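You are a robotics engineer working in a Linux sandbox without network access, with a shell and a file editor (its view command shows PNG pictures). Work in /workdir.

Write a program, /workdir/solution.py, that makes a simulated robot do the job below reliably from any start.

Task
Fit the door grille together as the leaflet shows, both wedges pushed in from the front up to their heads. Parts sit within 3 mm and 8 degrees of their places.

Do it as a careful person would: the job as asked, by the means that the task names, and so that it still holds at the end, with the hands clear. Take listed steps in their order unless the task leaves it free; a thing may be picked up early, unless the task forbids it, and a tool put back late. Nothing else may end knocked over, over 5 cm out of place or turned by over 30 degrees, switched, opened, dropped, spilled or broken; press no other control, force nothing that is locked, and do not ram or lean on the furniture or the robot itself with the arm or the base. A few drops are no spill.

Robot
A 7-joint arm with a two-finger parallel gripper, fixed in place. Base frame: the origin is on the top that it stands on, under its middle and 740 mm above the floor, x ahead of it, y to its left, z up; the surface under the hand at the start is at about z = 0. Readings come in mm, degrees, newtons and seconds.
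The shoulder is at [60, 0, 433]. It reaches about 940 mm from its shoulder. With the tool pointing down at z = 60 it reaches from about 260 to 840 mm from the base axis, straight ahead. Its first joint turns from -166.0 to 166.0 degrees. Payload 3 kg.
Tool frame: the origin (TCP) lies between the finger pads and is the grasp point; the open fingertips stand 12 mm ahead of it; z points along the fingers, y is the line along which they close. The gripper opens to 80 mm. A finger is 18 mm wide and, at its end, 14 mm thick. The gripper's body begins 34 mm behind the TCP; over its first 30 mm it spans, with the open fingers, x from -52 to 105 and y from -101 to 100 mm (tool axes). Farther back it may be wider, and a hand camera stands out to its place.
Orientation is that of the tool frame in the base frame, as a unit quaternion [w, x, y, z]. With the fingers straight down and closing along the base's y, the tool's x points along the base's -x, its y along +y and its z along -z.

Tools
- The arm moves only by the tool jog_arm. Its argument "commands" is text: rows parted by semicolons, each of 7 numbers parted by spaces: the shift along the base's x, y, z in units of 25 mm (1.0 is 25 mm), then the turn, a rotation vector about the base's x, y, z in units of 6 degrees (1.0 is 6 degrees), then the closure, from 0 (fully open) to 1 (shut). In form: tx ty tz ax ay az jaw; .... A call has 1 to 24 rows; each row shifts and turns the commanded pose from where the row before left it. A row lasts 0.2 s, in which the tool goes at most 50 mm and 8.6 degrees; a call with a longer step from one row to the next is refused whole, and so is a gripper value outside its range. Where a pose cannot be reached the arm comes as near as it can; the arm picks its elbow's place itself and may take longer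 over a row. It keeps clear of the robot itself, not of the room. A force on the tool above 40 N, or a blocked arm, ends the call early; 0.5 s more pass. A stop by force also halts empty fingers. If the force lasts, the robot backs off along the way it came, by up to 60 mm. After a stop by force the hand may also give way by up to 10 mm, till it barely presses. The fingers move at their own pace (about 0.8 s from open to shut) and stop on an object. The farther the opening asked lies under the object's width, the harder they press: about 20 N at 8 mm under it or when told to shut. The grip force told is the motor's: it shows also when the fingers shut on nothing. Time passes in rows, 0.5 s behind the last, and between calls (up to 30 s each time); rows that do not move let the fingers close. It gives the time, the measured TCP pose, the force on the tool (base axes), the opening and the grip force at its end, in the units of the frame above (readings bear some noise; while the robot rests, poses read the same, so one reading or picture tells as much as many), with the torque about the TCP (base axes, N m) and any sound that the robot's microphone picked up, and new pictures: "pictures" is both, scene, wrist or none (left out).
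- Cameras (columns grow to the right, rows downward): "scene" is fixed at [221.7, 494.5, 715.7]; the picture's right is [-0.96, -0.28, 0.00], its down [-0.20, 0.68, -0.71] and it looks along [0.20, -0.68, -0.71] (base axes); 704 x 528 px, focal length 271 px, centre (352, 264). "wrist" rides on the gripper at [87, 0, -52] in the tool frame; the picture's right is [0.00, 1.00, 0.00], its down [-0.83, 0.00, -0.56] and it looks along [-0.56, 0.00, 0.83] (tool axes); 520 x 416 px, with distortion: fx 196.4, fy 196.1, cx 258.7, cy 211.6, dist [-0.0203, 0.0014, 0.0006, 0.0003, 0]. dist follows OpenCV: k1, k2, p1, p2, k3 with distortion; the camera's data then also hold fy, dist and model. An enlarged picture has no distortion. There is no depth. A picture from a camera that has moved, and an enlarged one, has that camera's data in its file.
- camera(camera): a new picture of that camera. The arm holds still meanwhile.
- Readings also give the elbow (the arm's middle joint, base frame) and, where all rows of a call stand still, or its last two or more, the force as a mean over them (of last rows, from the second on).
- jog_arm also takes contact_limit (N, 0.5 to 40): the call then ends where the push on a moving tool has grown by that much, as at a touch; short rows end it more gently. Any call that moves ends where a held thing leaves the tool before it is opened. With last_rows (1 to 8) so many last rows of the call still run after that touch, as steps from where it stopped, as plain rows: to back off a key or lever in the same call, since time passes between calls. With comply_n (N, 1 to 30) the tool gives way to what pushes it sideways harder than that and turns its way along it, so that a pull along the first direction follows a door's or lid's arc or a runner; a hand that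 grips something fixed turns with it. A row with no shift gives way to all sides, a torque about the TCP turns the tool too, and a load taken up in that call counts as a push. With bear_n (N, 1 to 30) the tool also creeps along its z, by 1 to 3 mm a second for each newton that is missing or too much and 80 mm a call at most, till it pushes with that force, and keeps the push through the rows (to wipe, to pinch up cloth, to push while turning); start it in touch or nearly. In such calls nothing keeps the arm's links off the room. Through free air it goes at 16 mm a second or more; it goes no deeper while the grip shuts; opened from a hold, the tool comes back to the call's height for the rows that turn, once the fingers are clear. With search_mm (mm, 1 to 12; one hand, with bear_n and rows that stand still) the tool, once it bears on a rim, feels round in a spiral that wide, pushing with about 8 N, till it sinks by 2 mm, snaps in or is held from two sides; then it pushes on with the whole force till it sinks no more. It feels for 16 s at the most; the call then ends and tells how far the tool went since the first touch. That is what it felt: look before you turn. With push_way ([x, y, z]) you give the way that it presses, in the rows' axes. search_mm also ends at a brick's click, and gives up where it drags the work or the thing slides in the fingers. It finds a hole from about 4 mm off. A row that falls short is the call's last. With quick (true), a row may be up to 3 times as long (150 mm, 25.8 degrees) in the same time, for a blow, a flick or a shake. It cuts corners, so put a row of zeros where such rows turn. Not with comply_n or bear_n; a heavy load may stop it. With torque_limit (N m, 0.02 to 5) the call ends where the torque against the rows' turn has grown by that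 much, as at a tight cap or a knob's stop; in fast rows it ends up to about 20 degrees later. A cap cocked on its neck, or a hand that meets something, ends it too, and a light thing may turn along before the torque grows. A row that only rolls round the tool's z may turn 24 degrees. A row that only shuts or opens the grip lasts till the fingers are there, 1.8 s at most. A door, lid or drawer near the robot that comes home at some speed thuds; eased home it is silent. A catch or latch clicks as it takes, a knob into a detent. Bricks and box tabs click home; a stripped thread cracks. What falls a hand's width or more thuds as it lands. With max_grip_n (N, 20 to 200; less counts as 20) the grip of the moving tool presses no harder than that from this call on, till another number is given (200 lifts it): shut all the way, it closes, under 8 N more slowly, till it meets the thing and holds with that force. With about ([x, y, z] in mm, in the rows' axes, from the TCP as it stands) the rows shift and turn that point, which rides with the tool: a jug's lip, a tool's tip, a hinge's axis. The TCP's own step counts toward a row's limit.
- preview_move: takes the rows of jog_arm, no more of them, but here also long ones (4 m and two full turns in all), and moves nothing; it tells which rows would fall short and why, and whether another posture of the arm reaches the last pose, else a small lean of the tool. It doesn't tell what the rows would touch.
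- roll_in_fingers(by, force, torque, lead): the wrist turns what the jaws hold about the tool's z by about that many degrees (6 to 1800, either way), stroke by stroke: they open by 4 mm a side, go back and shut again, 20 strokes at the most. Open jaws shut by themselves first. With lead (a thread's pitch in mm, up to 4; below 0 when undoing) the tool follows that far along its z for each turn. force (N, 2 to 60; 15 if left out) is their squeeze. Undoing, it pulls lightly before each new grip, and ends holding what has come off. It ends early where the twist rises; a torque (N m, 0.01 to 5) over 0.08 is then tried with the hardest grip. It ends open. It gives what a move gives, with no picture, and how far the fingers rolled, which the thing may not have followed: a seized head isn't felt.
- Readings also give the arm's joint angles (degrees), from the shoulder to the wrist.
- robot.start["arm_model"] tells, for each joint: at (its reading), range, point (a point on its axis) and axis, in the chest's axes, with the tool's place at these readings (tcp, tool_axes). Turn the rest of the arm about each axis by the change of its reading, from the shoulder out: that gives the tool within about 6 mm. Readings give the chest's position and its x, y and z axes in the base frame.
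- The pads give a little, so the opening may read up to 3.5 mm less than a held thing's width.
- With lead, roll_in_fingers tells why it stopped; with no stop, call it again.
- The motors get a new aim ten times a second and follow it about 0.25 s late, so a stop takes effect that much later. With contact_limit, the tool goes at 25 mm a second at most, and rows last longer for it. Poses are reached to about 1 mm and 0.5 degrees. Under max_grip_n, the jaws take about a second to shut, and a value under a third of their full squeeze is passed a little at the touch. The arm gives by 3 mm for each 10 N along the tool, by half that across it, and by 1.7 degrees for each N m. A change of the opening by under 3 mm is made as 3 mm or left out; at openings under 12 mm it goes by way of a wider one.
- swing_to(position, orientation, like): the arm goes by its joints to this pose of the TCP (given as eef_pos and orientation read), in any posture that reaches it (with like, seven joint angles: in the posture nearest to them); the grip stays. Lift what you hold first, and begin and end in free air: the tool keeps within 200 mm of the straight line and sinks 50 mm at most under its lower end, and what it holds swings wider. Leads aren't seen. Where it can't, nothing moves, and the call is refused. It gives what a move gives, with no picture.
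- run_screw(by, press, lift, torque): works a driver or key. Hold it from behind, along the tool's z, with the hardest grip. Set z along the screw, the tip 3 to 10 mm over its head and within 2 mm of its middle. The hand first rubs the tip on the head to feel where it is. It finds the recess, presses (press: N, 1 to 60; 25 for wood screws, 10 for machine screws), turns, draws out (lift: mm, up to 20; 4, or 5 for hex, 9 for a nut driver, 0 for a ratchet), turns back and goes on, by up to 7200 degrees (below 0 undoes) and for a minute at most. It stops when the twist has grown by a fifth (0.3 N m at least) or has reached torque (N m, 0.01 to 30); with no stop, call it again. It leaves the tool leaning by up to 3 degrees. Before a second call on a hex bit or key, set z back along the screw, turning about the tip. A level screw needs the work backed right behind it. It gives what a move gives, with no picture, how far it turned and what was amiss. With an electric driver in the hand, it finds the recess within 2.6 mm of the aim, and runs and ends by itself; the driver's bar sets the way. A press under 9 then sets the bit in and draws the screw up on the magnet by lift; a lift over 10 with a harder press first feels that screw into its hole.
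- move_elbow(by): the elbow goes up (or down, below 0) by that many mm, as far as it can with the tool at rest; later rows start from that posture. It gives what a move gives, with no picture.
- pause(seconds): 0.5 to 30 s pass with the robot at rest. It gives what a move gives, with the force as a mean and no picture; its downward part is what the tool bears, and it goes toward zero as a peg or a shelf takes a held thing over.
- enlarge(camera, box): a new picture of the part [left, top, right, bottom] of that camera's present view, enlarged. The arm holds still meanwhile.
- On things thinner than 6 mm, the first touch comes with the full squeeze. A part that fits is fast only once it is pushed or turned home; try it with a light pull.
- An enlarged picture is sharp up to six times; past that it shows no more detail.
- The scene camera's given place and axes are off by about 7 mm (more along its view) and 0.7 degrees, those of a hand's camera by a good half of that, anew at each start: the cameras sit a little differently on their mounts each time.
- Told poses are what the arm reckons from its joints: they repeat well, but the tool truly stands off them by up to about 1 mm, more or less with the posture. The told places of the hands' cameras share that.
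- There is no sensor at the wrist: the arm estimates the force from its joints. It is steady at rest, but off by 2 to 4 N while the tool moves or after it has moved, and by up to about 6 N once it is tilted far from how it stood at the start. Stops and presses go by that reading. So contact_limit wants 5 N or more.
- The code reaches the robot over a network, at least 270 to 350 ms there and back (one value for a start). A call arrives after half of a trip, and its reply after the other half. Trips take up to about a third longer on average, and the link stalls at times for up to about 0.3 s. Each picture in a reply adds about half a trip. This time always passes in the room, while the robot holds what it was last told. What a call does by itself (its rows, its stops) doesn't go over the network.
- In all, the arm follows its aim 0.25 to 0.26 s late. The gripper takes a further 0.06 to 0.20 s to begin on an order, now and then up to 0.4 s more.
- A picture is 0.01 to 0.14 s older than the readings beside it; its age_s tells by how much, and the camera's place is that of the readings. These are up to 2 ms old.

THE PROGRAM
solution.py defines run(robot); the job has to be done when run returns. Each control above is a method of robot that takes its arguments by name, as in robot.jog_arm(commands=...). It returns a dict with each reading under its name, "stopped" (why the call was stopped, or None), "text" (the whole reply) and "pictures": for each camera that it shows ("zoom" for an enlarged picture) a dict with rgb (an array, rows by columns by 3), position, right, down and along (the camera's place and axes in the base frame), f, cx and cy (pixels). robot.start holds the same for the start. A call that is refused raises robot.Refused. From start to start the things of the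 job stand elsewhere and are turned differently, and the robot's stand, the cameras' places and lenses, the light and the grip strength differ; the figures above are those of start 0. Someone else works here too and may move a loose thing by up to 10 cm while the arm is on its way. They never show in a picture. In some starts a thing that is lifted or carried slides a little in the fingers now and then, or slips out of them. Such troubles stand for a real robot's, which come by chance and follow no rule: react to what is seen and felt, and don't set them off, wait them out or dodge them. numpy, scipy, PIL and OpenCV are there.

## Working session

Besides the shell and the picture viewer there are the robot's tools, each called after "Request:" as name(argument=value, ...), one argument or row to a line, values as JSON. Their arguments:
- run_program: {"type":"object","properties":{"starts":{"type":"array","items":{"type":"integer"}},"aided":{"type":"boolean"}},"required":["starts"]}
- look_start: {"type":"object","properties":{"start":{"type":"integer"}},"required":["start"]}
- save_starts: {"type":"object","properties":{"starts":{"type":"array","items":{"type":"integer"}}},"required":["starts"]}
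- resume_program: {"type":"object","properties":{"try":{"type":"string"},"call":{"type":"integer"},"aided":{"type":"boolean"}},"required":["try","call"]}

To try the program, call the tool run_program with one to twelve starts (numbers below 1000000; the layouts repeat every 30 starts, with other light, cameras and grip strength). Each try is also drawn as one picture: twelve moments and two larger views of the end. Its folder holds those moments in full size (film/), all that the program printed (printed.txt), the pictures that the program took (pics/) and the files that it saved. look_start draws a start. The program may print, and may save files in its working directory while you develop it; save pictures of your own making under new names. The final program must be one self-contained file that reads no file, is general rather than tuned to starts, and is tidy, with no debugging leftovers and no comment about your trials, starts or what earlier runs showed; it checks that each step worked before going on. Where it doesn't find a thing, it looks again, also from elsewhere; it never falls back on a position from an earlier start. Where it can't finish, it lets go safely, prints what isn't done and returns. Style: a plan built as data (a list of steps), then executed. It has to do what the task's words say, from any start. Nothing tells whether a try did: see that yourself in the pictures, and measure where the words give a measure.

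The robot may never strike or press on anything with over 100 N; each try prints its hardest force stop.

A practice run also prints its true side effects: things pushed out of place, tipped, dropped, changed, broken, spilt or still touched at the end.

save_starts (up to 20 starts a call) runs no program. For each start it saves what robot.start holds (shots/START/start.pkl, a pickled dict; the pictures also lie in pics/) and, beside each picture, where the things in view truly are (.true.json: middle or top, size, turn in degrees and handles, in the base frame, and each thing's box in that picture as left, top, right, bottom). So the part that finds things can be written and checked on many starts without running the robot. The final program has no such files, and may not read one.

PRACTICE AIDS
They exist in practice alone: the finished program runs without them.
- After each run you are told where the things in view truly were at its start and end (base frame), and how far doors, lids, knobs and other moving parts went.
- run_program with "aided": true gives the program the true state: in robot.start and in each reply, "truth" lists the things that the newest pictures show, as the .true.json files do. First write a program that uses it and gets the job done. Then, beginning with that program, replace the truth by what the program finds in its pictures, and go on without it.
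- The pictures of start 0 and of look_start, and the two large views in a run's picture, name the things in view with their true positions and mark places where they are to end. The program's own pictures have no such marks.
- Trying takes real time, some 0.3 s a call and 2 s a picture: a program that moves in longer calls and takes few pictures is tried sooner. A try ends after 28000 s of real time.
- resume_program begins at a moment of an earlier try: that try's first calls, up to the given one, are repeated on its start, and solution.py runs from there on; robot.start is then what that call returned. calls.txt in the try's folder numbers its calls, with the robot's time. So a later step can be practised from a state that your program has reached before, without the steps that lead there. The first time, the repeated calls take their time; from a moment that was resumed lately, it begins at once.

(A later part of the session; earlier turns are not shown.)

```bash
cd /workdir; cat src/f_find.py src/g_kinds.py
```

```text
# ---------------------------------------------------------------------------
# Finding things anywhere in a picture
# ---------------------------------------------------------------------------

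class Rest:
    """A way in which a shape may stand or lie, at some height over the table.

    period is the turn about the vertical after which it looks the same, lean how far it may be tilted."""

    def __init__(self, shape, period, rotation=np.eye(4), height=0.0, lean=0.1):
        corners = apply(rotation, shape.corners)
        self.shape, self.period, self.height, self.lean = shape, period, height, lean
        self.pose = shift(*-(corners.min(0) + corners.max(0))[:2] / 2, height - corners[:, 2].min()) @ rotation
        self.span = np.linalg.norm(apply(self.pose, shape.corners)[:, :2], axis=1).max()
        self.step = float(np.clip(self.span / 25, 2.5, 8))
        self.release = self.pose            # where the fingers let go of it

    def tipped(self, axis, degrees, height=0.0):
        """The same rest, reached by letting go of the shape while it leans, some height over the table."""
        rest, leaning = copy(self), turn(axis, degrees) @ self.pose
        foot = self.shape.corners[apply(leaning, self.shape.corners)[:, 2].argmin()]
        rest.release = shift(*apply(self.pose, foot)[:2], height) @ shift(*-apply(leaning, foot)) @ leaning
        return rest

    def thing(self, name, place):
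        """The shape resting at a place on the table, free to slide and turn there."""
        slack = (5, 5, 0.02 + (self.lean > 1), self.lean, self.lean, 10 if self.period else 0)
        return Thing(name, self.shape, place @ self.pose, slack, inv(self.pose))

    @cached_property
    def marks(self):
        """Points of the shape that show from above, their paints, and points just beside it."""
        skin = self.shape.skin
        upward = skin[:, 1] @ self.pose[2, :3]
        shows = (upward > -0.2) & ~self.shape.contains(skin.sum(1))
        weight = np.cumsum(shows * (upward + 0.5))
        chosen = np.searchsorted(weight, np.linspace(0.005, 0.995, 80) * weight[-1])
        corners = apply(self.pose, self.shape.corners)
        hull = corners[ConvexHull(corners[:, :2]).vertices]
        way = np.r_[0, np.cumsum(np.linalg.norm((np.roll(hull, -1, 0) - hull)[:, :2], axis=1))]
        at = np.linspace(0, way[-1], 36, endpoint=False)
        rim = np.transpose([np.interp(at, way[:-1], column, period=way[-1]) for column in hull.T])
        outward = unit(np.cross(np.roll(rim, -1, 0) - np.roll(rim, 1, 0), Z))
        return apply(self.pose, skin[chosen, 0]), self.shape.paint[chosen], rim + (1.5 + 1.2 * self.step) * outward


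def grid(centre, radius, step):
    """Points on a level disc."""
    offsets = np.mgrid[-radius:radius + 1:step, -radius:radius + 1:step, 0:1].reshape(3, -1).T
    return centre + offsets[np.linalg.norm(offsets, axis=1) <= radius]


def commonest_colours(view, points):
    """Up to three colours that cover the most of these points."""
    pixels = view.project(points)[0]
    u, v = pixels[view.shows(pixels)].round().astype(int).T
    colours, found = view.colours[v, u], []
    while len(found) < 3 and len(colours) > 20:
        distance = (((colours[:, None] - colours[::4]) / (0.15, 0.015, 0.02)) ** 2).sum(2)
        alike = distance[:, (distance < 1).sum(0).argmax()] < 5
        found.append(np.median(colours[alike], 0))
        colours = colours[~alike]
    return found


def proposals(views, things, rest, places, heading):
    """Scores and places where a resting shape's paints suit what the things leave uncovered."""
    points, paints, beside = rest.marks
    main = np.bincount(paints).argmax()
    covers = [view.cover(things, main) for view in views]

    def sample(view, cover, where, pictures, *which):
        at = view.index(where)
        shows = cover[at] < where[..., 2]
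        return pictures[(*which, *at)] * shows, shows

    layers = np.array_split(points[paints == main][np.argsort(points[paints == main, 2])], 3)[::-1]
    probes = np.array([layer[np.linalg.norm(layer[:, :2], axis=1).argmin()] for layer in layers])
    probes = np.concatenate([apply(turn(Z, yaw), probes) for yaw in range(0, 360, 90)])
    suits, seen = found = np.zeros((2, len(views), len(places)))
    for k, (view, cover) in enumerate(zip(views, covers)):
        near = view.shows(view.project(places + Z * probes[0, 2])[0], -40)
        found[:, k, near] = np.max(sample(view, cover, places[near, None] + probes, view.paints, main), 2)
    keep = suits.sum(0) > 0.35 * seen.sum(0)
    places, seen = places[keep], seen[:, keep] > 0
    turns = math.ceil(math.radians(rest.period) * rest.span / (2 * rest.step)) or 1
    yaws = heading + np.linspace(0, rest.period, turns, endpoint=False)
    sums = np.zeros((4, len(places), turns))
    for view, cover, near in zip(views, covers, seen):
        ground = 0.25 * view.paints[[TABLE, WOOD]].max(0).astype(np.float32) - 0.5 * view.paints[main]
        for k, yaw in enumerate(yaws):
            on, off = (places[near, None] + apply(turn(Z, yaw), p) for p in (points, beside))
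            sums[:, near, k] += [values.mean(1, float) for values in (*sample(view, cover, on, view.paints, paints),
                                                                      *sample(view, cover, off, ground))]
    scores = sums[0] / (sums[1] + 0.15) + sums[2] / (sums[3] + 0.15)
    best = scores.max(1)
    while best.max(initial=0) > 0.25:
        i = best.argmax()
        yield scores[i].max(), shift(*places[i]) @ turn(Z, yaws[scores[i].argmax()])
        distance = np.linalg.norm(places - places[i], axis=1)
        best -= (distance < 6 + 1.5 * rest.step) + 0.03 * (distance < 50)


def support(view, thing, others):
    """How well a picture bears out a thing's edges and its paints (0 to 1), and how much of it shows."""
    every = 1 + len(thing.shape.skin) // 500
    skin, paints = thing.shape.skin[::every], thing.shape.paint[::every]
    points = apply(thing.pose, skin[:, 0])
    pixels = view.project(points)[0]
    if not view.shows(pixels).any():
        return 0.0, 0.0, 0.0
    facing = (unit(view.pose[:3, 3] - points) * (skin[:, 1] @ thing.pose[:3, :3].T)).sum(1).clip(0)
    facing *= ~view.hidden(points, [thing])
    seen = facing * view.shows(pixels) * ~view.hidden(points, others)
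    edges, directions, rim = view.contour(thing, others, 3.0)
    if rim.sum() < 6 or not seen.any():
        return 0.0, 0.0, 0.0
    edges = apply(thing.pose, edges[rim])
    edge_pixels, normals = view.across(edges, directions[rim] @ thing.pose[:3, :3].T)
    reach = np.maximum(1.3 * view.f[0] / view.project(edges)[1], 1.8)
    offset, strength = view.nearest_edges(edge_pixels, normals, reach)
    borne = strength * np.maximum(1 - (offset / reach) ** 2, 0)
    facing_each_way = (normals @ circle(2, 0, n=24)[:12, :2].T) ** 4
    weakest = ((borne @ facing_each_way + 2 * borne.mean()) / (facing_each_way.sum(0) + 2)).min()
    return ((borne.mean() + weakest) / 2,
            view.paints[(paints, *view.index(points))] @ seen / seen.sum(), seen.sum() / facing.sum())


def verdict(thing, views, others):
    """How well several pictures bear a thing out (0 to 1); None if too little of it shows."""
    edges, paints, seen = np.transpose([support(view, thing, others) for view in views])
    enough = min(0.35, 45 / np.ptp(thing.shape.bounds, axis=0).max())
    return np.average(edges * paints, weights=seen ** 2) if seen.sum() > enough else None


def hops_on_table(thing):
    """Other starts for the fit of a resting thing. The holes of a rail also match when it is half a pitch off."""
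    size = np.ptp(thing.shape.bounds, axis=0)
    holes_show = size[0] > 200 and abs(thing.pose[2, 2]) > 0.5
    return [*(shift(*way) for way in both_ways(3 * X, 3 * Y, *[PITCH / 2 * X] * int(holes_show))),
            *(turn(Z, yaw) for yaw in both_ways(math.degrees(10 / size.max())) if thing.slack[5])]


def settle(thing, views, others, reach, hops=()):
    """Fits a thing, also from starts some hops aside (in the axes of its pivot); returns the best verdict."""
    def attempt(pose, reaches):
        trial = replace(thing, pose=pose)
        fit([trial], views, others, reaches=reaches)
        return verdict(trial, views, others) or 0.0, trial.pose

    score, thing.pose = attempt(thing.pose, np.geomspace(reach, 1, 5))
    for _ in range(3):
        trials = [attempt(thing.pose @ thing.pivot @ hop @ inv(thing.pivot), (2, 1.4, 1)) for hop in hops]
        better, pose = max(trials, key=lambda trial: trial[0], default=(0, None))
        if better < 1.04 * score + 0.01:
            break
        score, thing.pose = better, pose
    return score


def loosen(thing, views, others, score):
    """Lets a resting thing lean where several pictures show that it does; returns the verdict on it."""
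    level = inv(thing.pose) @ shift(*thing.middle) @ turn(Z, yaw_of(thing.pose @ thing.pivot))
    tilts = np.degrees(5 / np.ptp(apply(inv(level), thing.shape.corners), axis=0)[1::-1]) * 2
    trial = replace(thing, slack=(5, 5, 5, *tilts, 10), pivot=level)
    hops = [*(turn(axis) for axis in both_ways(X * tilts[0], Y * tilts[1])), shift(z=4), *hops_on_table(thing)]
    leaning = settle(trial, views, others, 3, hops)
    if leaning < 1.15 * score + 0.02 or trial.corners[:, 2].min() < -2:
        return score
    thing.pose, thing.slack = trial.pose, (5, 5, 0.1, 0.2, 0.2, 10)
    thing.pivot = inv(trial.pose) @ shift(*trial.middle) @ turn(Z, yaw_of(trial.pose @ level))
    return leaning


def tell_apart(thing, views, others, score, lookalikes):
    """Tries a thing in the other poses in which it looks much the same; returns the best verdict."""
    trials = [replace(thing, pose=thing.pose @ alike, pivot=inv(alike) @ thing.pivot) for alike in lookalikes]
    for trial in trials:
        if trial.corners[:, 2].min() > -2 and (better := settle(trial, views, others, 1.5)) > score:
            score, thing.pose, thing.pivot = better, trial.pose, trial.pivot
    return score


def overlaps(thing, other, share=0.2):
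    """Whether more than a share of a thing lies inside another."""
    if np.linalg.norm(thing.middle - other.middle) > sum(np.linalg.norm(np.ptp(t.shape.bounds, axis=0)) / 2
                                                        for t in (thing, other)):
        return False
    skin = thing.shape.skin[::1 + len(thing.shape.skin) // 400]
    points = apply(inv(other.pose) @ thing.pose, skin[:, 0] - 1.2 * skin[:, 1])
    return other.shape.contains(points).mean() > share


# ---------------------------------------------------------------------------
# The kinds of parts, how to hold them, and the plan
# ---------------------------------------------------------------------------

@dataclass(eq=False)
class Grip:
    """The tool's pose in a part's frame, before and after the closing fingers have turned the part their way.

    A grip with a landing of its own is a makeshift: it serves only to set the part down elsewhere."""
    pose: np.ndarray
    settled: np.ndarray
    width: float
    cost: float
    spare: float = 14.0         # room between the open fingers and the part, both sides together
    gape: float = 0.0           # more of it, to come over a part that lies askew
    landing: Rest = None

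    @property
    def parting(self):
        return self.width + self.spare

    @property
    def opening(self):
        return self.parting + self.gape


def grips(pad, yaws, tilts, width, cost=0.0, axes=np.eye(4), skew=np.eye(4), backs=(0,), **how):
    """Grips with the pads' middle at a point or some way back from it.

    In the axes given they close level at these yaws, tilted about the closing line."""
    ways = [(axes @ turn(Z, yaw) @ turn(Y, tilt) @ DOWN @ shift(z=-3.5 - back), cost + abs(tilt) / 20 + back / 3)
            for yaw, tilt, back in product(yaws, tilts, backs)]
    return [Grip(shift(*pad) @ skew @ way, shift(*pad) @ way, width, total, **how) for way, total in ways]


@dataclass(eq=False)
class Kind:
    """rests: the usual ways to be found; fallen: the ways to lie after a fall."""
    name: str
    shape: Shape
    rests: list
    fallen: list = ()
    grips: list = ()
    turns: tuple = (0,)         # turns about its own z that suit its seat
    entries: tuple = ()         # shifts off its seat at which it is checked on its way in
    push: float = 10.0          # newtons to press it home with
    rise: float = 8.0           # how far it has to be lifted to come clear of what it rests on
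    approach: float = 55.0      # how far the hand comes and goes along its fingers
    drop: float = 0.0           # how far it slides down to its seat by itself
    shoulders: float = 0.0      # how far over its seat it has to pass the shoulders of the posts
    laid: Rest = None           # how it is set down on the table
    leaning: list = ()          # ways for a long part to rest with one end on something
    lookalikes: list = ()       # poses, in its own frame, in which it looks much the same

    @property
    def long(self):
        return bool(self.leaning)

    def backed(self, tool):
        return tool @ shift(z=-self.approach)


ROUND = range(0, 360, 15)


def picket_kind(name, shape, turns, lying):
    holds = (grips((0, 0, 156.5), ROUND, [0, *both_ways(10, 20, 30)], 10, spare=16)
             + grips((0, 0, 114), ROUND, both_ways(45, 60, 75, 90), 10, 2, backs=(3, 5.5, 8)))
    leaning = [Rest(shape, 360, turn(Y, lying + a), lean=3) for a in both_ways(7, 16, 25)]
    return Kind(name, shape, [Rest(shape, 0, height=8, lean=0.6)], [Rest(shape, 360, turn(Y, lying), lean=0.6)], holds,
                turns, [Z * 105, Z * 28], rise=38, leaning=[*leaning, Rest(shape, 0, height=31, lean=1.5)])


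def gape(length, width, degrees):
    """How much wider a rectangle gets when it is turned from lying along the pads."""
    return length * abs(math.sin(math.radians(degrees))) + width * (math.cos(math.radians(degrees)) - 1)


def rail_kind(name, shape, width, hover, **how):
    """A rail that leans turns on edge in the fingers; it is then stood on the table and pushed over."""
    flat = Rest(shape, 180)
    holds = (grips((0, 0, 7.5), (0, 180), [0], width, spare=12) + grips((0, 0, 9.8), (0, 180), [0], width, 1, spare=12)
             + grips((0, 0, 13), (0, 180), both_ways(10), width, 2, spare=12))
    for side in (1, -1):
        landing = flat.tipped(X, -89 * side)
        for skew, x, (y, spare) in product(range(0, 79, 6), (0, 45, -45), ((0, 12), (2.5, 9), (-2.5, 9))):
            holds += grips((x, 0, RAIL / 2), (0, 180), [0], RAIL, 3 + abs(x) / 15 + abs(y), turn(X, 90 * side),
                           turn(X, -skew * side) @ shift(z=y), (1,), spare=spare, gape=gape(width, RAIL, skew),
                           landing=landing)
    rests = [Rest(shape, 180, height=12), Rest(shape, 360, turn(X, 40), lean=5)]
    return Kind(name, shape, rests, [flat, Rest(shape, 180, turn(X, 90))], holds, (0, 180),
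                [Z * (hover + 16), Z * hover], rise=15, laid=flat,
                leaning=[Rest(shape, 360, turn(Y, a), lean=3) for a in (4, 10)], **how)


def wedge_kind():
    upright, holds = Rest(WEDGE, 360), []
    for yaw, cost in ((90, 2), (270, 0)):
        holds += (grips((0, -17.5, 10.5), [yaw], [0], 12, cost)
                  + grips((0, -19.5, 14), [yaw], both_ways(15, 30, 45), 12, cost))
        for skew in range(-30, 31, 6):
            how = {"skew": turn(Z, skew), "landing": upright}
            holds += grips((0, -15, 14.5), [yaw], [0, *both_ways(30, 40, 45, 50)], 12, 2 + abs(skew) / 10,
                           spare=12, gape=gape(20, 12, skew), **how)
            for y in (8, 15):
                holds += grips((0, y, 13.6), [yaw], both_ways(36, 42, 48), 14, 6 + abs(skew) / 10, **how)
        for skew in range(-15, 16, 5):
            holds += grips((0, 0, 13.6), [yaw + 90], [0, *both_ways(30, 40, 48)], 50, 4 + abs(skew) / 4,
                           skew=turn(Z, skew), spare=12, landing=upright)
    sides = {side: Rest(WEDGE, 360, turn(Y, -90 * side)) for side in (1, -1)}
    for side, yaw in product((1, -1), (0, 180)):
        camera_low = (side > 0) == (yaw == 0)
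        holds += grips((7.2 * side, 0, 4.5), [yaw], [66 if camera_low else -40], 50, 3, spare=10,
                       landing=upright.tipped(Y, -14 * side, 8))
    holds += grips((0, -15, 7.5), (90, 270), [180], 12, 3, spare=12, landing=sides[1].tipped(Y, -89))
    holds += grips((0, -13.5, 8), (0, 180), [0], 12, 3, turn(X, 90) @ turn(Y, 180) @ turn(Z, 90), spare=12,
                   landing=sides[1].tipped(X, 89))
    fallen = [*sides.values(), Rest(WEDGE, 360, turn(Y, 180)), Rest(WEDGE, 360, turn(X, 90))]
    return Kind("brass wedge", WEDGE, [upright], fallen, holds, (0,),
                [np.array([0, -42, 22]), np.array([0, -36, 1.5])], push=14, approach=30, laid=upright)


def ring_kind():
    """A ring that lies flat is taken by its wall, with one finger inside. One that stands on its rim is laid flat."""
    rolls = [shift(z=25.8) @ turn(Y, roll) @ shift(z=-25.8) for roll in both_ways(*np.arange(26.5, 180, 26.5))]
    holds = (grips((0, 0, 43.5), (0, 180), [0, *both_ways(6)], 8.2, spare=16)
             + grips((0, 0, 46), (0, 180), both_ways(11, 16), 8.2, 1, spare=16))
    for side, bearing in product((1, -1), (0, *both_ways(15, 30))):
        wall = shift(z=25.8) @ turn(Y, bearing) @ shift(0, -5.6 * side, 14.9) @ turn(X, 90 * side)
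        holds += grips(np.zeros(3), (0, 180), [0], 7.5, 3 + abs(bearing) / 15, wall, spare=8)
    for roll in rolls[2:]:
        holds += grips(apply(roll, (0, 0, 44)), (0, 180), [0, *both_ways(15)], 8.2, 3, turn(twist(roll)[3:]), spare=16,
                       landing=Rest(RING, 360, turn(X, 90) @ inv(roll)).tipped(X, -89))
    fallen = [Rest(RING, 360, turn(X, 90), lean=0.6), Rest(RING, 360, turn(Y, 53), lean=2)]
    return Kind("copper ring", RING, [Rest(RING, 180, height=7, lean=0.6)], fallen, holds, (0, 180), [Z * 84, Z * 13],
                rise=24, lookalikes=rolls)


def finial_kind(name, shape, lying):
    upright = Rest(shape, 0)
    holds = (grips((0, 0, 10.5), ROUND, [0], 19) + grips((0, 0, 13.8), ROUND, both_ways(12, 22, 32, 45), 19)
             + grips((0, 0, 11), ROUND, both_ways(45, 60, 75, 90), 19, 1, backs=(1, 3.5, 6))
             + grips((0, 0, 34), ROUND, [0, *both_ways(*range(14, 68, 7))], 21.6, 4, landing=upright))
    return Kind(name, shape, [upright], [Rest(shape, 360, turn(Y, lying), lean=0.6)], holds, ROUND, [Z * 40, Z * 21],
                laid=upright)


TWISTED_PICKET = picket_kind("twisted picket", TWISTED, (0, 90, 180, 270), 90)
BEADED_PICKET = picket_kind("beaded picket", BEADED, ROUND, 93.6)
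SLOTTED_RAIL = rail_kind("slotted rail", SLOTTED, 24, POST_TOP - LEDGE + 5, drop=35, shoulders=SHOULDER - LEDGE)
CAP_RAIL = rail_kind("cap rail", CAP, 28, POST_TOP - SHOULDER + 5, push=15)
BALL_FINIAL = finial_kind("ball finial", BALL, 87.6)
BUD_FINIAL = finial_kind("bud finial", BUD, 90)
COPPER_RING = ring_kind()
BRASS_WEDGE = wedge_kind()
KINDS = {kind.name: kind for kind in (TWISTED_PICKET, BEADED_PICKET, SLOTTED_RAIL, CAP_RAIL, COPPER_RING, BRASS_WEDGE,
                                      BALL_FINIAL, BUD_FINIAL)}

GRILLE_FRAME = Kind("frame", FRAME, [Rest(FRAME, 180)])
LEAFLET_STAND = Kind("leaflet", LEAFLET, [Rest(LEAFLET, 360)])
HOLDERS = [Kind("picket rack", RACK, [Rest(RACK, 180)]), Kind("ring tray", TRAY, [Rest(TRAY, 180)]),
           Kind("rail rest", REST, [Rest(REST, 180)])]


@dataclass(eq=False)
class Step:
    """One part goes to a seat, given in the frame of the thing that takes it.

    review lists the kinds of parts to look over once more afterwards."""
    what: str
    kind: Kind
    onto: Kind
    seat: tuple
    review: tuple = ()

    def seat_among(self, things):
        return next(thing for thing in things if thing.name == self.onto.name).pose @ shift(*self.seat)


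TOP = SHOULDER + RAIL
PLAN = [
    Step("left twisted picket", TWISTED_PICKET, GRILLE_FRAME, (-PITCH, 0, BAR - 22)),
    Step("right twisted picket", TWISTED_PICKET, GRILLE_FRAME, (PITCH, 0, BAR - 22)),
    Step("beaded picket", BEADED_PICKET, GRILLE_FRAME, (0, 0, BAR - 22)),
    Step("slotted rail", SLOTTED_RAIL, GRILLE_FRAME, (0, 0, LEDGE)),
    Step("first ring", COPPER_RING, SLOTTED_RAIL, (-1.5 * PITCH, 0, 1)),
    Step("second ring", COPPER_RING, SLOTTED_RAIL, (-0.5 * PITCH, 0, 1)),
    Step("third ring", COPPER_RING, SLOTTED_RAIL, (0.5 * PITCH, 0, 1)),
    Step("fourth ring", COPPER_RING, SLOTTED_RAIL, (1.5 * PITCH, 0, 1), review=(SLOTTED_RAIL, COPPER_RING)),
    Step("cap rail", CAP_RAIL, GRILLE_FRAME, (0, 0, SHOULDER)),
    Step("left wedge", BRASS_WEDGE, GRILLE_FRAME, (-POST, 1.35, TOP)),
    Step("right wedge", BRASS_WEDGE, GRILLE_FRAME, (POST, 1.35, TOP)),
    Step("left ball finial", BALL_FINIAL, GRILLE_FRAME, (-PITCH, 0, TOP)),
    Step("right ball finial", BALL_FINIAL, GRILLE_FRAME, (PITCH, 0, TOP)),
    Step("bud finial", BUD_FINIAL, GRILLE_FRAME, (0, 0, TOP), review=(CAP_RAIL, BRASS_WEDGE, BALL_FINIAL, BUD_FINIAL)),
]
```

```bash
cd /workdir; cat src/h_bench.py
```

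```text
# ---------------------------------------------------------------------------
# The bench: what stands where, and how to get about between it all
# ---------------------------------------------------------------------------

CLEAR, SURE, LIKELY = 0.4, 0.28, 0.18       # verdicts on a find
REACH = 880
CLIMBS = 30                                 # how many steps the search for a way into free air may try


def details(thing):
    """Groups of points that are worth a picture each: the whole of a short part, the ends of a long one."""
    size = np.ptp(thing.shape.bounds, axis=0)
    cube = np.array(list(product((-1, 1), repeat=3)))
    if size.max() < 100:
        return [apply(thing.pose, thing.shape.middle + cube * (size / 2 + 14))]
    end = (size == size.max()) * (size / 2 - 12)
    return [apply(thing.pose, thing.shape.middle + sign * end + cube * 30) for sign in (1, -1)]


def awkwardness(places):
    """What it costs to work at places that lie close to the robot or far from it."""
    return ((np.linalg.norm(places, axis=-1) - 540) / 160) ** 4


class Bench:
    def __init__(self, arm):
        self.arm = arm
        self.things = [Thing("stand", STAND, np.eye(4))]
        self.loose = []                     # those of the things that are parts still to be fitted
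        self.examined = Counter()           # how many closer looks in a row have found a loose part where it is
        self.bearings = cycle((90, 60, 120, 20, 160))   # from which those looks are taken
        self.phantoms = []                  # sightings that a closer look did not bear out
        self.hunches = []                   # parts as they would stand after slipping back, or into their seats
        self.held = None                    # the part in the fingers, in the tool frame
        self.base = np.eye(4)               # the table under the frame, with -y to the front
        self.body = Thing("body", BODY, np.eye(4))
        self.planes = [(0, 0, 1, -280)]     # until the bench is known, the hand stays high
        self.cells = np.mgrid[-REACH:REACH + 1:10, -REACH:REACH + 1:10, 0:1].T[0].astype(float)
        self.votes = np.zeros(self.cells.shape[:2])     # pictures that show bare table in a cell, less those that don't
        self.bare = self.votes > 0

    def named(self, name):
        return [thing for thing in self.things if thing.name == name]

    def without(self, *left_out):
        return [thing for thing in self.things if thing not in left_out]

    def add_loose(self, part):
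        self.things.append(part)
        self.loose.append(part)

    def forget(self, thing):
        self.things, self.loose = self.without(thing), [part for part in self.loose if part is not thing]

    def room(self, things=None):
        clouds = [thing.cloud for thing in (self.things if things is None else things)]
        return Room(self.arm.chain, np.concatenate(clouds), self.planes)

    # -- getting about --

    def steps_from(self, pose):
        """Poses a short step away: first the usual ways up, then ways round an obstacle."""
        out = unit((pose[:3, 3] - self.arm.chain.points[0]) * (1, 1, 0))
        side, here = np.cross(Z, out), shift(*pose[:3, 3])
        yield from (shift(*45 * unit(way)) @ pose for way in (Z, -pose[:3, 2], Z + out, Z - out))
        yield from (shift(*30 * way) @ pose for way in both_ways(out, side))
        for axis in both_ways(out, side, Z):
            yield shift(z=25) @ here @ turn(axis, 10) @ inv(here) @ pose

    def climbs(self, room, wary, pose, joints=None):
        """Ways from a pose out into free air, each with the posture at its end."""
        arm = self.arm
        least = np.minimum(Room.LEAST, room.gaps(pose, arm.span, self.held) - 0.5)
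        ways, seen = [(0.0, [pose], arm.chain.solve(pose) if joints is None else joints)], set()
        for _ in range(CLIMBS):
            if not ways:
                return
            _, way, joints = ways.pop()
            if joints is not None and wary.swing_is_free(joints, joints, arm.span, self.held):
                yield way, joints
            for step in self.steps_from(way[-1]):
                key = tuple(np.round(twist(inv(pose) @ step) / (20, 20, 20, 8, 8, 8)))
                toll = math.inf if key in seen else room.toll([way[-1], step][joints is None:], arm.span, self.held,
                                                              least, joints)
                if toll < 10 and (after := arm.chain.solve(step, joints)) is not None:
                    seen.add(key)
                    tight = (30 - np.r_[wary.gaps(step, arm.span, self.held), wary.links_gap(after)]).clip(0).sum()
                    ways.append((toll / 4 + tight / 25 + abs(450 - step[2, 3]) / 40 + len(way) / 3
                                 + max(after[3] - 145, 0) / 15, [*way, step], after))
            ways.sort(key=lambda entry: -entry[0])

    def detour(self, first, last):
        """A posture half way between two others, with the tool high over the front of the frame; None if none."""
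        pose = self.arm.chain.forward((first + last) / 2)[0]
        pose[:3, 3] = apply(self.base, (0, -60, 450))
        return self.arm.chain.solve(pose, (first + last) / 2)

    def route(self, goal):
        """A way up, the postures to swing through and a way down to a goal; None if there is none."""
        arm, room = self.arm, self.room()
        if room.toll([goal], arm.span, self.held) == math.inf:
            return None
        if ((apart(arm.aim, goal) < (120, 20)).all()
                and room.toll([arm.aim, goal], arm.span, self.held, np.full(3, 8), arm.joints) < 3):
            return [goal], [], []
        wary, ups, downs = self.room([*self.things, self.body]), [], []
        for up, down in zip_longest(self.climbs(room, wary, arm.aim, arm.joints), self.climbs(room, wary, goal)):
            ups, downs = ups + [up] * bool(up), downs + [down] * bool(down)
            ends = [pair for pair in product(ups, downs) if pair[0] is up or pair[1] is down]
            routes = [(rise[1:], [first, last], sink[-2::-1]) for (rise, first), (sink, last) in ends]
            routes.sort(key=lambda route: len(route[0]) + len(route[2]))
            routes += [(rise, [first, via, last], sink) for rise, (first, last), sink in routes[-1:]
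                       if len(ups + downs) > 5 and (via := self.detour(first, last)) is not None]
            for route in routes:
                if all(wary.swing_is_free(*pair, arm.span, self.held) for pair in pairwise(route[1])):
                    return route
        return None

    def glide(self, poses):
        """Goes straight from pose to pose, feeling its way where room is scarce; tells whether it got there."""
        arm, room = self.arm, self.room()
        gaps = [room.gaps(pose, arm.span, self.held).min()
                for a, b in pairwise([arm.aim, *poses]) for pose in between(a, b, 12)]
        return arm.line(*poses, **({"pace": 5, "contact_limit": 12} if min(gaps, default=40) < 6 else {}))

    def travel(self, goal):
        """Goes to a pose; tells whether there was a way. The route is made anew if the arm's posture drifts off it."""
        arm = self.arm
        for _ in range(8):
            route = self.route(goal)
            if route is None:
                break
            up, postures, down = route
            went = self.glide(up)
            if went and postures:
                if not self.room([*self.things, self.body]).swing_is_free(arm.joints, postures[1], arm.span, self.held, 4):
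                    continue
                went = all(arm.swing(joints) for joints in postures[1:]) and self.glide(down)
            if not went:
                raise Blocked()
            return True
        return False

    def get_clear(self):
        ways = self.climbs(self.room(), self.room([*self.things, self.body]), self.arm.aim, self.arm.joints)
        for way, _ in islice(ways, 1):
            self.glide(way[1:])

    # -- looking --

    def look_at(self, points, bearing=90.0, slant=25.0, distance=420.0, screens=None):
        """A picture of some points, as nearly as can be along a bearing (90: from the front) and a slant.

        It is taken past some things that may screen them, by default the tall ones."""
        screens = screens or self.named("stand") + self.named("leaflet")
        arm, middle = self.arm, (points.min(0) + points.max(0)) / 2
        sight = apply(turn(Z, yaw_of(self.base) + bearing) @ turn(Y, -slant), -Z)
        poses = [arm.facing(middle, distance + more, yaw_of(self.base) + yaw, tilt)
                 for yaw in range(0, 360, 45) for tilt in (-6, 9, 22, 34, 48, 62) for more in (0, 90)]
        room, costs = self.room([*self.things, self.body]), []
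        for pose in poses:
            arm.lens.told = pose @ arm.camera
            blocked = arm.lens.hidden(points[::1 + len(points) // 40] + Z, screens)
            costs.append(angle(arm.lens.told[:3, 2], sight) + 0.3 * angle(pose[:3, 2], -Z) + 60 * blocked.mean()
                         + np.linalg.norm(arm.lens.told[:3, 3] - middle) / 12)
        for k in np.argsort(costs)[:60]:
            if room.toll([poses[k]], arm.span, self.held) < 1 and self.travel(poses[k]):
                break
        return arm.view(points)

    def close_up(self, part, bearing, slant):
        view = self.look_at(part.corners, bearing, slant, 270, self.without(part))
        view.scenery = list(self.things)
        return view

    def pictures(self, thing):
        """Pictures of a thing from where the hand is."""
        views = [self.arm.view(points) for points in details(thing)]
        for view in views:
            view.scenery = [*self.things, thing]
        return views

    def note_bare_table(self, view):
        """Keeps track of where the table top is bare: all in one piece, round the frame and before the robot."""
        at = view.index(self.cells)
        self.votes += view.unexplained(self.things)[at] * np.sign(view.paints[TABLE][at] - 0.4)
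        frame = self.base[:3, 3]
        off_frame = np.linalg.norm(self.cells - frame, axis=2)
        bare = ((self.votes > 0) & (np.linalg.norm(self.cells, axis=2) < REACH) & (self.cells @ unit(frame) > 60)
                & (off_frame < 560))
        for plane in self.planes[1:]:
            bare &= self.cells @ plane[:3] + plane[3] > 0
        pieces = ndimage.label(ndimage.binary_opening(bare, iterations=1))[0]
        near = pieces[off_frame < 250]
        self.bare = np.isin(pieces, near[near > 0])

    def on_table(self, points):
        """Which points lie over the table top, as far as its extent is known."""
        sides = ConvexHull(self.cells[self.bare, :2]).equations if self.bare.any() else np.zeros((1, 3))
        return (points[..., :2] @ sides[:, :2].T + sides[:, 2]).max(-1) < 10

    def places(self, centre, radius, step):
        """Points of the table top around a centre."""
        places = grid(centre * (1, 1, 0), radius, step)
        return places[self.on_table(places)]

    def shelves(self, places):
        """The points above these places that lie on level tops of things."""
        for thing in self.things:
            for piece in thing.shape.pieces:
                corners = apply(thing.pose, piece.corners)
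                top = corners[corners[:, 2] > corners[:, 2].max() - 0.8]
                if len(top) == 4 and np.ptp(top, axis=0).max() > 60:
                    sides = ConvexHull(top[:, :2]).equations
                    yield places[(places[:, :2] @ sides[:, :2].T + sides[:, 2]).max(1) < 0] + Z * top[0, 2]

    def spots(self, part, rest):
        """Places on free table for a resting part, well apart from each other and each with a cost, best first."""
        covered = cKDTree(np.r_[self.cells[~self.bare, :2], self.room(self.without(part)).cloud[:, :2]])
        places = self.places(self.base[:3, 3], 500, 20)
        places = places[awkwardness(places) < 2.5]
        far = np.linalg.norm(places - part.middle, axis=1) / 400 + awkwardness(places)
        footprint, spots = apply(rest.pose, part.shape.cloud[::5]), []
        for yaw in range(0, 360, 15):
            turned = turn(Z, yaw_of(self.base) + yaw)
            clear = covered.query((places[:, None] + apply(turned, footprint))[..., :2])[0].min(1, initial=60)
            costs = np.where(clear > 10, (60 - clear) / 15 + far, np.inf)
            while costs.min() < np.inf:
                place = places[costs.argmin()]
                spots.append((costs.min(), shift(*place) @ turned))
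                costs[np.linalg.norm(places - place, axis=1) < 65] = np.inf
        return sorted(spots, key=lambda spot: spot[0])

    def free_run(self, part, way, most):
        """How far a part can slide one way before it meets something."""
        skin = part.shape.skin[::1 + len(part.shape.skin) // 200]
        lengths = np.arange(6, most + 9, 6)
        points = apply(part.pose, skin[:, 0] - 2 * skin[:, 1]) + lengths[:, None, None] * way
        blocked = np.zeros(len(lengths), bool)
        for thing in self.without(part):
            local = apply(inv(thing.pose), points)
            near = ((local > thing.shape.bounds[0]) & (local < thing.shape.bounds[1])).all(2)
            blocked[np.nonzero(near)[0][thing.shape.contains(local[near])]] = True
        return lengths[blocked].min(initial=most + 6) - 6

    def sightings(self, kind, views, centre, radius, count, fallen):
        """Things of a kind that these pictures may show, each with its score. Fallen ones may lie on or lean on others."""
        rough = []

        def consider(thing, weight, reach):
            showing = [view for view in views if support(view, thing, self.things)[2] > 0.3]
            if showing and not any(overlaps(thing, other) for other in self.things + self.phantoms):
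                rough.append((weight * settle(thing, showing, self.things, reach), weight, thing, showing))

        for hunch in self.hunches:
            if hunch.name == kind.name and np.linalg.norm((hunch.middle - centre)[:2]) < radius:
                consider(replace(hunch), 1, 4)
        for rest in (*kind.rests, *((*kind.fallen, *kind.leaning) if fallen else ())):
            places = self.places(centre, radius, rest.step)
            if fallen and not rest.height and rest not in kind.leaning:
                places = np.concatenate([places, *self.shelves(places)])
            for k, (paint, place) in enumerate(proposals(views, self.things, rest, places, yaw_of(self.base))):
                if k >= (2 * count + 3 if sum(entry[0] > SURE for entry in rough) >= count else 12 if fallen else 24):
                    break
                consider(rest.thing(kind.name, place), min(paint, 1) ** 0.5, 1.6 * rest.step)
        rough.sort(key=lambda entry: -entry[0])
        for score, weight, thing, showing in rough[:count + 2]:
            if score > 0.05:
                score = settle(thing, showing, self.things, 1.5, hops_on_table(thing))
                if fallen and showing[1:]:
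                    score = loosen(thing, showing, self.things, score)
                    score = tell_apart(thing, showing, self.things, score, kind.lookalikes)
                yield weight * score, thing

    def find(self, wanted, views, centre, radius, least, fallen=False):
        """Adds to the things the best sightings of the kinds listed, one for each entry; returns them."""
        sightings = [(score, kind, thing) for kind in dict.fromkeys(wanted)
                     for score, thing in self.sightings(kind, views, centre, radius, wanted.count(kind), fallen)]
        wanted, found = list(wanted), []
        for score, kind, thing in sorted(sightings, key=lambda sighting: -sighting[0]):
            share = 0.2 if thing.pose[2, 2] > 0.95 else 0.07        # upright parts reach into their holders
            if score > least and kind in wanted and not any(
                    overlaps(thing, other, share) or overlaps(other, thing) for other in self.things):
                wanted.remove(kind)
                self.things.append(thing)
                found.append(thing)
                self.loose += [thing] * (kind.name in KINDS)
        return found

    def missing(self, wanted):
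        """Those of the kinds listed for which no loose part is known."""
        return list((Counter(wanted) - Counter(KINDS[part.name] for part in self.loose)).elements())

    def find_parts(self, wanted, views, centre, radius, fallen):
        """Finds missing parts, the long ones before those that could be taken for a piece of them.

        Returns those that need a closer look."""
        doubtful = []
        for long, least in product((True, False), (SURE, (SURE + LIKELY) / 2, LIKELY)[::1 + fallen]):
            kinds = [kind for kind in self.missing(wanted) if kind.long == long]
            found = self.find(kinds, views, centre, radius, least, fallen)
            doubtful += found if fallen or least < SURE else []
        return doubtful

    def confirm(self, part):
        """Fits a loose part to new pictures; tells whether it is there. If in doubt, it is examined.

        Closer looks are trusted where these pictures don't show the part, or where two of them agree."""
        trial, looks = replace(part), self.examined[part]
        score = settle(trial, self.pictures(part), self.without(part), 4, hops_on_table(part))
        if score > (LIKELY if looks else CLEAR):
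            part.pose = trial.pose
        elif looks < (2 if score else 1):
            self.examine(part)
            return False
        return True

    def examine(self, part):
        """Measures a loose part anew from two sides, however it lies, or forgets it if it isn't there."""
        bearing = next(self.bearings)
        views = [self.close_up(part, bearing + aside, 35) for aside in (-45, 45)]
        self.forget(part)
        for found in self.find([KINDS[part.name]], views, part.middle, 35, LIKELY, True):
            self.examined[found] = 1 + self.examined[part] * (np.linalg.norm(found.middle - part.middle) < 3)
            return
        self.phantoms.append(part)

    def search(self, wanted, patches, bearings, views, fallen):
        """Adds pictures of some patches of the table to the views, and finds missing parts on those patches."""
        for bearing, patch in product(bearings, patches):
            views.append(self.look_at(patch, bearing, 28))
            self.note_bare_table(views[-1])
        corners = np.concatenate(patches)
        centre, radius = corners.mean(0), np.linalg.norm(corners - corners.mean(0), axis=1).max()
        doubtful = self.find_parts(wanted, views, centre, radius, fallen)
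        if not fallen:
            self.find(HOLDERS, views, centre, radius, 0.08)
        for part in doubtful:
            self.examine(part)

    def restock(self, wanted, near):
        """Looks from ever new sides for missing parts: around a point first, then all over the table."""
        around = [apply(shift(*near[:2]) @ turn(Z, yaw_of(self.base)), rect(330, 330, 0))]
        views, self.phantoms = [], []
        for patches, bearings in ((around, (50, 130)), (around, (230, 310)), (self.patches(), (45,)),
                                  (self.patches(), (135,)), (around, (0, 180)), (self.patches(), (270,))):
            if self.missing(wanted):
                self.search(wanted, patches, bearings, views, True)
        self.phantoms = []

    # -- getting to know the bench --

    def find_frame(self, aside):
        arm = self.arm
        shoulder = arm.chain.points[0] * (1, 1, 0)
        above = shift(*shoulder) @ turn(Z, yaw_of(np.c_[arm.pose[:3, 3] - shoulder])) @ shift(380, 0, 520)
        for yaw, tilt in ((0, 15), (50, 5), (-50, 5), (0, -15)):
            self.travel(above @ turn(Z, yaw + aside) @ turn(Y, tilt) @ DOWN)
            picture = arm.view()
            for colour in commonest_colours(picture, grid(arm.pose[:3, 3] * (0.7, 0.7, 0), 350, 12)):
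                arm.mount.table_colour = colour
                for frame in self.find([GRILLE_FRAME], [copy(picture)], np.zeros(3), REACH - 150, 0.22):
                    beside = [np.linspace((-170, y, 0), (170, y, 0), 40) for y in both_ways(46, 56)]
                    arm.mount.table_colour = commonest_colours(picture, apply(frame.pose, np.concatenate(beside)))[0]
                    return frame, picture
        raise Setback("the frame of the grille is not to be seen")

    def calibrate(self, frame, views, pad_views):
        """Measures the frame and the wrist camera's mount together, from pictures of several sides.

        The finger tips then tell where the camera sits, and the frame how it is turned."""
        mount, rough, trials = self.arm.mount, frame.pose, []
        for x, y in product((0, 9, -9), repeat=2):
            frame.pose, mount.pose = shift(*rough[:2, 3]) @ turn(Z, yaw_of(rough)) @ shift(x, y), np.eye(4)
            frame.slack, mount.slack = (10, 10, 0, 0, 0, 3), (0.5, 0.5, 0.5, 0.05, 0.05, 0.05)
            fit([frame], views, mounts=[mount], reaches=np.repeat((14, 12, 10, 8, 6, 4), 2), spacing=8)
            frame.slack, mount.slack = (10, 10, 0, 0, 0, 3), (4, 4, 4, 0.5, 0.5, 0.5)
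            fit([frame], views, mounts=[mount], reaches=(4, 3, 2, 2, 1.5, 1, 1, 0.7, 0.7))
            trials.append((min(support(view, frame, [])[0] for view in views), frame.pose, mount.pose))
        score, frame.pose, mount.pose = max(trials, key=lambda trial: trial[0])
        if score < 0.3:
            raise Setback("the frame could not be measured")
        mount.pivot, mount.slack = inv(self.arm.camera @ mount.pose), (1, 1, 1, 0, 0, 0)
        fit([Thing("pads", PADS, np.eye(4))], pad_views, mounts=[mount], reaches=(2.5, 2, 1.5, 1, 0.7, 0.5, 0.5))
        mount.slack = (0, 0, 0, 0.3, 0.3, 0.3)
        fit([frame], views, mounts=[mount], reaches=(3, 2, 1.5, 1.5, 1, 1, 1))
        self.base = frame.pose

    def find_front(self, frame):
        """Finds the leaflet, which stands behind the grille, and turns the frame's axes to suit."""
        views = []
        for bearing in (0, 180, 90, 270):
            views.append(self.look_at(grid(self.base[:3, 3], 480, 60), bearing, 10, 520))
            for leaflet in self.find([LEAFLET_STAND], views, self.base[:3, 3], 450, 0.22):
                if (leaflet.middle - frame.middle) @ self.base[:3, 1] < 0:
                    frame.pose, self.base = frame.pose @ turn(Z, 180), self.base @ turn(Z, 180)
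                views.append(self.look_at(grid(leaflet.middle, 380, 60), 90, 30, 480))
                self.forget(leaflet)
                if not self.find([LEAFLET_STAND], views, leaflet.middle, 250, 0.22):
                    self.things.append(leaflet)
                back = self.base[:3, 1]
                self.planes = [(0, 0, 1, 0), np.r_[-back, (self.things[-1].corners @ back).max() + 20]]
                return views
        raise Setback("the leaflet is not to be seen")

    def patches(self):
        """Squares that cover the table within reach, in rows along the grille."""
        local = apply(inv(self.base), self.cells[self.bare])
        square = np.floor(local[:, :2] / 280 + (0.5, 0.9)).astype(int)
        keys, counts = np.unique(square, axis=0, return_counts=True)
        keys = sorted(keys[counts > 90], key=lambda key: (key[1], key[0] * (-1) ** abs(key[1])))
        return [apply(self.base @ shift(*(key - (0, 0.4)) * 280), rect(330, 330, 0)) for key in keys]

    def explore(self, wanted, aside):
        """Finds everything on the bench. All looks at the frame are taken some degrees aside."""
        frame, overview = self.find_frame(aside)
        self.base = frame.pose
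        views, pad_views = [], []
        for bearing, slant in ((0, 30), (90, 20), (180, 25), (270, 25)):
            views.append(self.look_at(frame.corners, bearing + aside, slant, 340))
            pad_views += self.arm.pad_views()
        self.calibrate(frame, views, pad_views)
        for view in (overview, *self.find_front(frame)):
            self.note_bare_table(view)
        self.search(wanted, self.patches(), (90,), views, False)
```

```bash
cd /workdir; cat src/i_choose.py
```

```text
# ---------------------------------------------------------------------------
# Choosing a part, a grip and a place to set something down
# ---------------------------------------------------------------------------

STROKES = np.array([15, 30, 50, 75, 100, 125, 150, 180, 220])   # lengths by which a part may be dragged


@dataclass(eq=False)
class Move:
    """A part, the grip to take it with, and the pose to bring it to. If that isn't its seat, laid is how it will lie.

    With a grip of no width, the part is not lifted but dragged along under the shut finger tips."""
    cost: float
    part: Thing
    grip: Grip
    goal: np.ndarray = None
    laid: Thing = None


def cheapest(moves):
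    return min(filter(None, moves), key=lambda move: move.cost, default=None)


def half_in(part, seat):
    """Whether a loose part is on its way into a seat."""
    return np.linalg.norm(part.middle - apply(seat, part.shape.middle)) < 30


def nearest_rest(part):
    """The way to rest on the table that is most like a part's pose, and the place that leads to that pose."""
    kind = KINDS[part.name]
    rest = max(filter(None, (kind.laid, *kind.fallen)), key=lambda rest: rest.pose[2, :3] @ part.pose[2, :3])
    return rest, part.pose @ inv(rest.pose)


def touches(part):
    """Ways to put the shut finger tips on top of a part, at its middle or towards an end."""
    level = shift(*part.middle) @ turn(Z, yaw_of(nearest_rest(part)[1]))
    points = apply(inv(level) @ part.pose, part.shape.skin[:, 0])
    end = points[:, 0].max() - 7
    for along in (0, *both_ways(end / 2, end)) if KINDS[part.name].long else (0,):
        top = points[np.linalg.norm(points[:, :2] - (along, 0), axis=1) < 11, 2].max(initial=0)
        for yaw, tilt in product(ROUND, (0, *both_ways(12, 22, 35, 45, 52))):
            tool = level @ shift(along, 0, top) @ turn(Z, yaw) @ turn(Y, tilt) @ DOWN @ shift(9 * np.sign(tilt), 0, -12)
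            yield Grip(inv(part.pose) @ tool, inv(part.pose) @ tool, 0, 2 + abs(tilt) / 20, 0)


def odd_grips(part):
    """Makeshift grips that close level across a part however it lies, to carry it as it is."""
    rest, off = nearest_rest(part)
    landing = rest.tipped(twist(turn(Z, -yaw_of(off)) @ off)[3:], 1)
    points = apply(part.pose, np.r_[part.shape.skin[:, 0], part.shape.corners])
    length = np.ptp(points[:, :2], axis=0).max()
    yaws = (0, 180) if KINDS[part.name].long else ROUND
    for yaw, tilt, along, up in product(yaws, (0, -22, 22, 36, 48), (0, *both_ways(length / 5)), (0, 3, 7)):
        tool = shift(*part.middle + up * Z) @ turn(Z, yaw_of(off) + yaw) @ shift(along) @ turn(Y, tilt) @ DOWN
        x, y, z = apply(shift(z=3.5) @ inv(tool), points).T
        passed, padded = (np.abs(x) < 11) & (z < 15), (np.abs(x) < 8) & (z > -6) & (z < 10)
        if padded.sum() < 10 or np.ptp(y[passed]) > 60 or z.min() < -30:
            continue
        width, ends = np.ptp(y[padded]), np.array([y[padded].min(), y[padded].max()])
        touches = [np.c_[x, z][padded & (np.abs(y - end) < 0.7)].mean(0) for end in ends]
        askew, beyond = np.linalg.norm(touches[0] - touches[1]) / width, 2 * np.abs(y[passed] - ends.mean()).max() - width
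        if askew < 0.5 and beyond < 12:
            pose = inv(part.pose) @ tool @ shift(0, ends.mean(), -3.5)
            yield Grip(pose, pose, width, 5 + 10 * askew + beyond / 2 + up / 3 + abs(tilt) / 20 + abs(along) / 15, 10,
                       beyond, landing)


class Chooser:
    """Rates ways of taking and leaving a part among some things. Barred tool poses are left out."""

    def __init__(self, bench, things, part, grips, barred):
        self.arm, self.things = bench.arm, [thing for thing in things if thing is not part]
        self.room = bench.room(self.things)
        self.part, self.kind, self.barred, self.known = part, KINDS[part.name], barred, {}
        self.grips = sorted(grips, key=lambda grip: grip.cost)

    def toll(self, way, opening, watched):
        """The toll on a way of the hand. It grips at the second pose and looks from the third at a pose watched."""
        key = (np.round(way, 2) + 0.0).tobytes(), opening
            barred = any((apart(way[1], other) < (8, 12)).all() for other in self.barred)
            self.known[key] = math.inf if barred else self.room.toll(way, opening)
            if self.known[key] < math.inf:
                self.arm.lens.told = way[2] @ self.arm.camera
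                skin = self.kind.shape.skin[::1 + len(self.kind.shape.skin) // 60, 0]
                self.known[key] += 8 * self.arm.lens.hidden(apply(watched, skin), self.things).mean()

    def at_rest(self, pose, grip, leaving=False):
        """The toll on taking the part from a pose on the bench, or on leaving it there."""
        tool, opening = (pose @ grip.settled, grip.parting) if leaving else (pose @ grip.pose, grip.opening)
        if tool[2, 2] > 0.3:
            return math.inf
        return self.toll([shift(z=self.kind.rise) @ tool, tool, self.kind.backed(tool)], opening, pose)

    def at_seat(self, seat, grip):
        poses = [seat @ shift(*offset) for offset in (Z * self.kind.drop, *self.kind.entries[::-1])]
        way = [pose @ grip.pose for pose in poses]
        return self.toll([self.kind.backed(way[0]), *way], grip.opening, poses[1])

    def takes(self, pose):
        """The moves that take the part up from a pose, plain grips first."""
        return (Move(cost, self.part, grip) for grip in self.grips
                if (cost := grip.cost + self.at_rest(pose, grip)) < math.inf)

    def can_take(self):
        return any(self.takes(self.part.pose))

    def to_seat(self, pose, seat):
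        """The best move from a pose to a seat; None if there is none."""
        best = Move(math.inf, self.part, None)
        goals = sorted((apart(pose, seat @ turn(Z, yaw))[1] / 120, yaw) for yaw in self.kind.turns)
        for grip in self.grips:
            if grip.cost < best.cost and not grip.landing:
                taken = grip.cost + self.at_rest(pose, grip)
                for cost, yaw in goals:
                    goal = seat @ turn(Z, yaw)
                    if taken + cost < best.cost and (total := taken + cost + self.at_seat(goal, grip)) < best.cost:
                        best = Move(total, self.part, grip, goal)
        return best if best.grip else None

    def to_spot(self, spots, onward):
        """A good move to a spot. For a rest, spots lists (cost, place); onward tells what it costs to go on from there."""
        takes = [take for take in self.takes(self.part.pose) if take.grip.landing or self.kind.laid]
        moves = []
        for take in sorted(takes, key=lambda take: take.cost)[:3]:
            rest = take.grip.landing or self.kind.laid
            options = (replace(take, cost=take.cost + cost + toll + onward(place @ rest.pose),
                               goal=place @ rest.release, laid=rest.thing(self.kind.name, place))
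                       for cost, place in spots(rest)
                       if (toll := self.at_rest(place @ rest.release, take.grip, True)) < math.inf)
            moves += islice((move for move in options if move.cost < math.inf), 8)
        return cheapest(moves)

    def to_slide(self, slides, onward):
        """A good way to drag the part by one of some slides, each a cost, a shift and how the part will lie then.

        The finger tips have to lead, for a part would swing round in front of them."""
        pose, takes = self.part.pose, sorted(self.takes(self.part.pose), key=lambda take: take.cost)

        def pulls(cost, way, laid):
            for take in takes:
                tool = pose @ take.grip.pose
                lead = (apply(tool, 12 * Z) - self.part.middle) * (1, 1, 0)
                if np.linalg.norm(lead - max(lead @ unit(way), 0) * unit(way)) < 10 + 0.2 * np.linalg.norm(lead):
                    sunk = shift(z=min(laid.middle[2] - self.part.middle[2], 0)) @ tool
                    toll = self.toll([shift(*way) @ sunk, shift(*0.3 * way) @ sunk, tool], 0, pose)
                    if toll < math.inf:
                        yield Move(cost + take.cost / 2 + toll, self.part, take.grip, shift(*way) @ pose, laid)

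        moves = filter(None, (cheapest(islice(pulls(*slide), 4)) for slide in slides))
        return cheapest(replace(move, cost=move.cost + onward(move.laid)) for move in islice(moves, 8))


class Planner:
    """Finds the next move for the first of the steps still to do, with odd grips if need be."""

    def __init__(self, bench, steps, barred, odd):
        self.bench, self.steps, self.barred, self.odd = bench, steps, barred, odd

    def chooser(self, part, things, as_it_lies=True):
        grips = [*KINDS[part.name].grips, *(odd_grips(part) if self.odd and as_it_lies else ())]
        return Chooser(self.bench, things, part, grips, self.barred)

    def last_step(self, part):
        return [step for step in self.steps if step.kind.name == part.name][-1]

    def foresee(self, step):
        """The things that stay where they are, as they will stand when it is a step's turn."""
        things = self.bench.without(*self.bench.loose)
        for earlier in self.steps[:self.steps.index(step)]:
            things.append(Thing(earlier.kind.name, earlier.kind.shape, earlier.seat_among(things)))
        return things

    def aside(self, part):
        """A move that sets a part down where it can be taken when its turn comes; None if there is none."""
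        step = self.last_step(part)
        things = self.foresee(step)
        later, seat = self.chooser(part, [*things, *self.bench.loose], False), step.seat_among(things)

        def onward(pose):
            if move := later.to_seat(pose, seat):
                return move.cost
            turning_over = cheapest(take for take in later.takes(pose) if pose[2, 2] < 0.9 and step.kind.laid)
            return 30 + turning_over.cost if turning_over else math.inf

        return self.chooser(part, self.bench.things).to_spot(cache(lambda rest: self.bench.spots(part, rest)), onward)

    def drag(self, part):
        """A move that drags a part to where it can be taken, or at least away from tall things; None if none does."""
        bench, (rest, off), others = self.bench, nearest_rest(part), self.bench.without(part)
        cloud, yaw, slides = bench.room(others).cloud, yaw_of(off), []
        tall = cKDTree(cloud[cloud[:, 2] > 45, :2])
        for bearing in (yaw, yaw + 180, *yaw_of(bench.base) + np.arange(0, 360, 30)):
            way = apply(turn(Z, bearing), X)
            for length in STROKES[STROKES <= bench.free_run(part, way, STROKES[-1])]:
                laid = rest.thing(part.name, shift(*(part.middle + length * way)[:2]) @ turn(Z, yaw))
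                cramped = (120 - tall.query(laid.cloud[::5, :2])[0]).clip(0).mean()
                if bench.on_table(laid.middle + 50 * way):
                    slides.append((cramped / 2 + length / 50 + awkwardness(laid.middle), length * way, laid))
        slides.sort(key=lambda slide: slide[0])

        def onward(laid):
            chooser = self.chooser(laid, others)
            return next((take.cost for take in chooser.takes(laid.pose)), 30)

        return Chooser(bench, others, part, touches(part), self.barred).to_slide(slides, onward)

    def make_room(self, part):
        """A move that sets aside a neighbour which keeps the hand off a part; None if there is none."""
        if self.chooser(part, self.bench.things).can_take():
            return None
        near = [other for other in self.bench.loose if other is not part and KINDS[other.name].laid
                and np.linalg.norm(other.cloud - part.middle, axis=1).min() < 160]
        near.sort(key=lambda other: np.linalg.norm(other.middle - part.middle))
        for group in (*([other] for other in near), near):
            if self.chooser(part, self.bench.without(*group)).can_take():
                if move := next(filter(None, map(self.aside, group)), None):
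                    return move
        return None

    def next_move(self):
        """A move that makes way, or else one to the step's seat; None if there is neither."""
        step, things = self.steps[0], self.bench.things
        for part in self.bench.loose:
            later = self.last_step(part)
            if later.kind is not step.kind and not self.chooser(part, self.foresee(later)).can_take():
                if move := self.aside(part) or self.make_room(part):
                    return move
        seat = step.seat_among(things)
        parts = [part for part in self.bench.loose if part.name == step.kind.name]
        parts = [part for part in parts if half_in(part, seat)] or parts
        return (cheapest(self.chooser(part, things, False).to_seat(part.pose, seat) for part in parts)
                or cheapest(map(self.aside, parts)) or cheapest(map(self.make_room, parts))
                or cheapest(self.drag(part) for part in parts if self.odd and not half_in(part, seat)))
```

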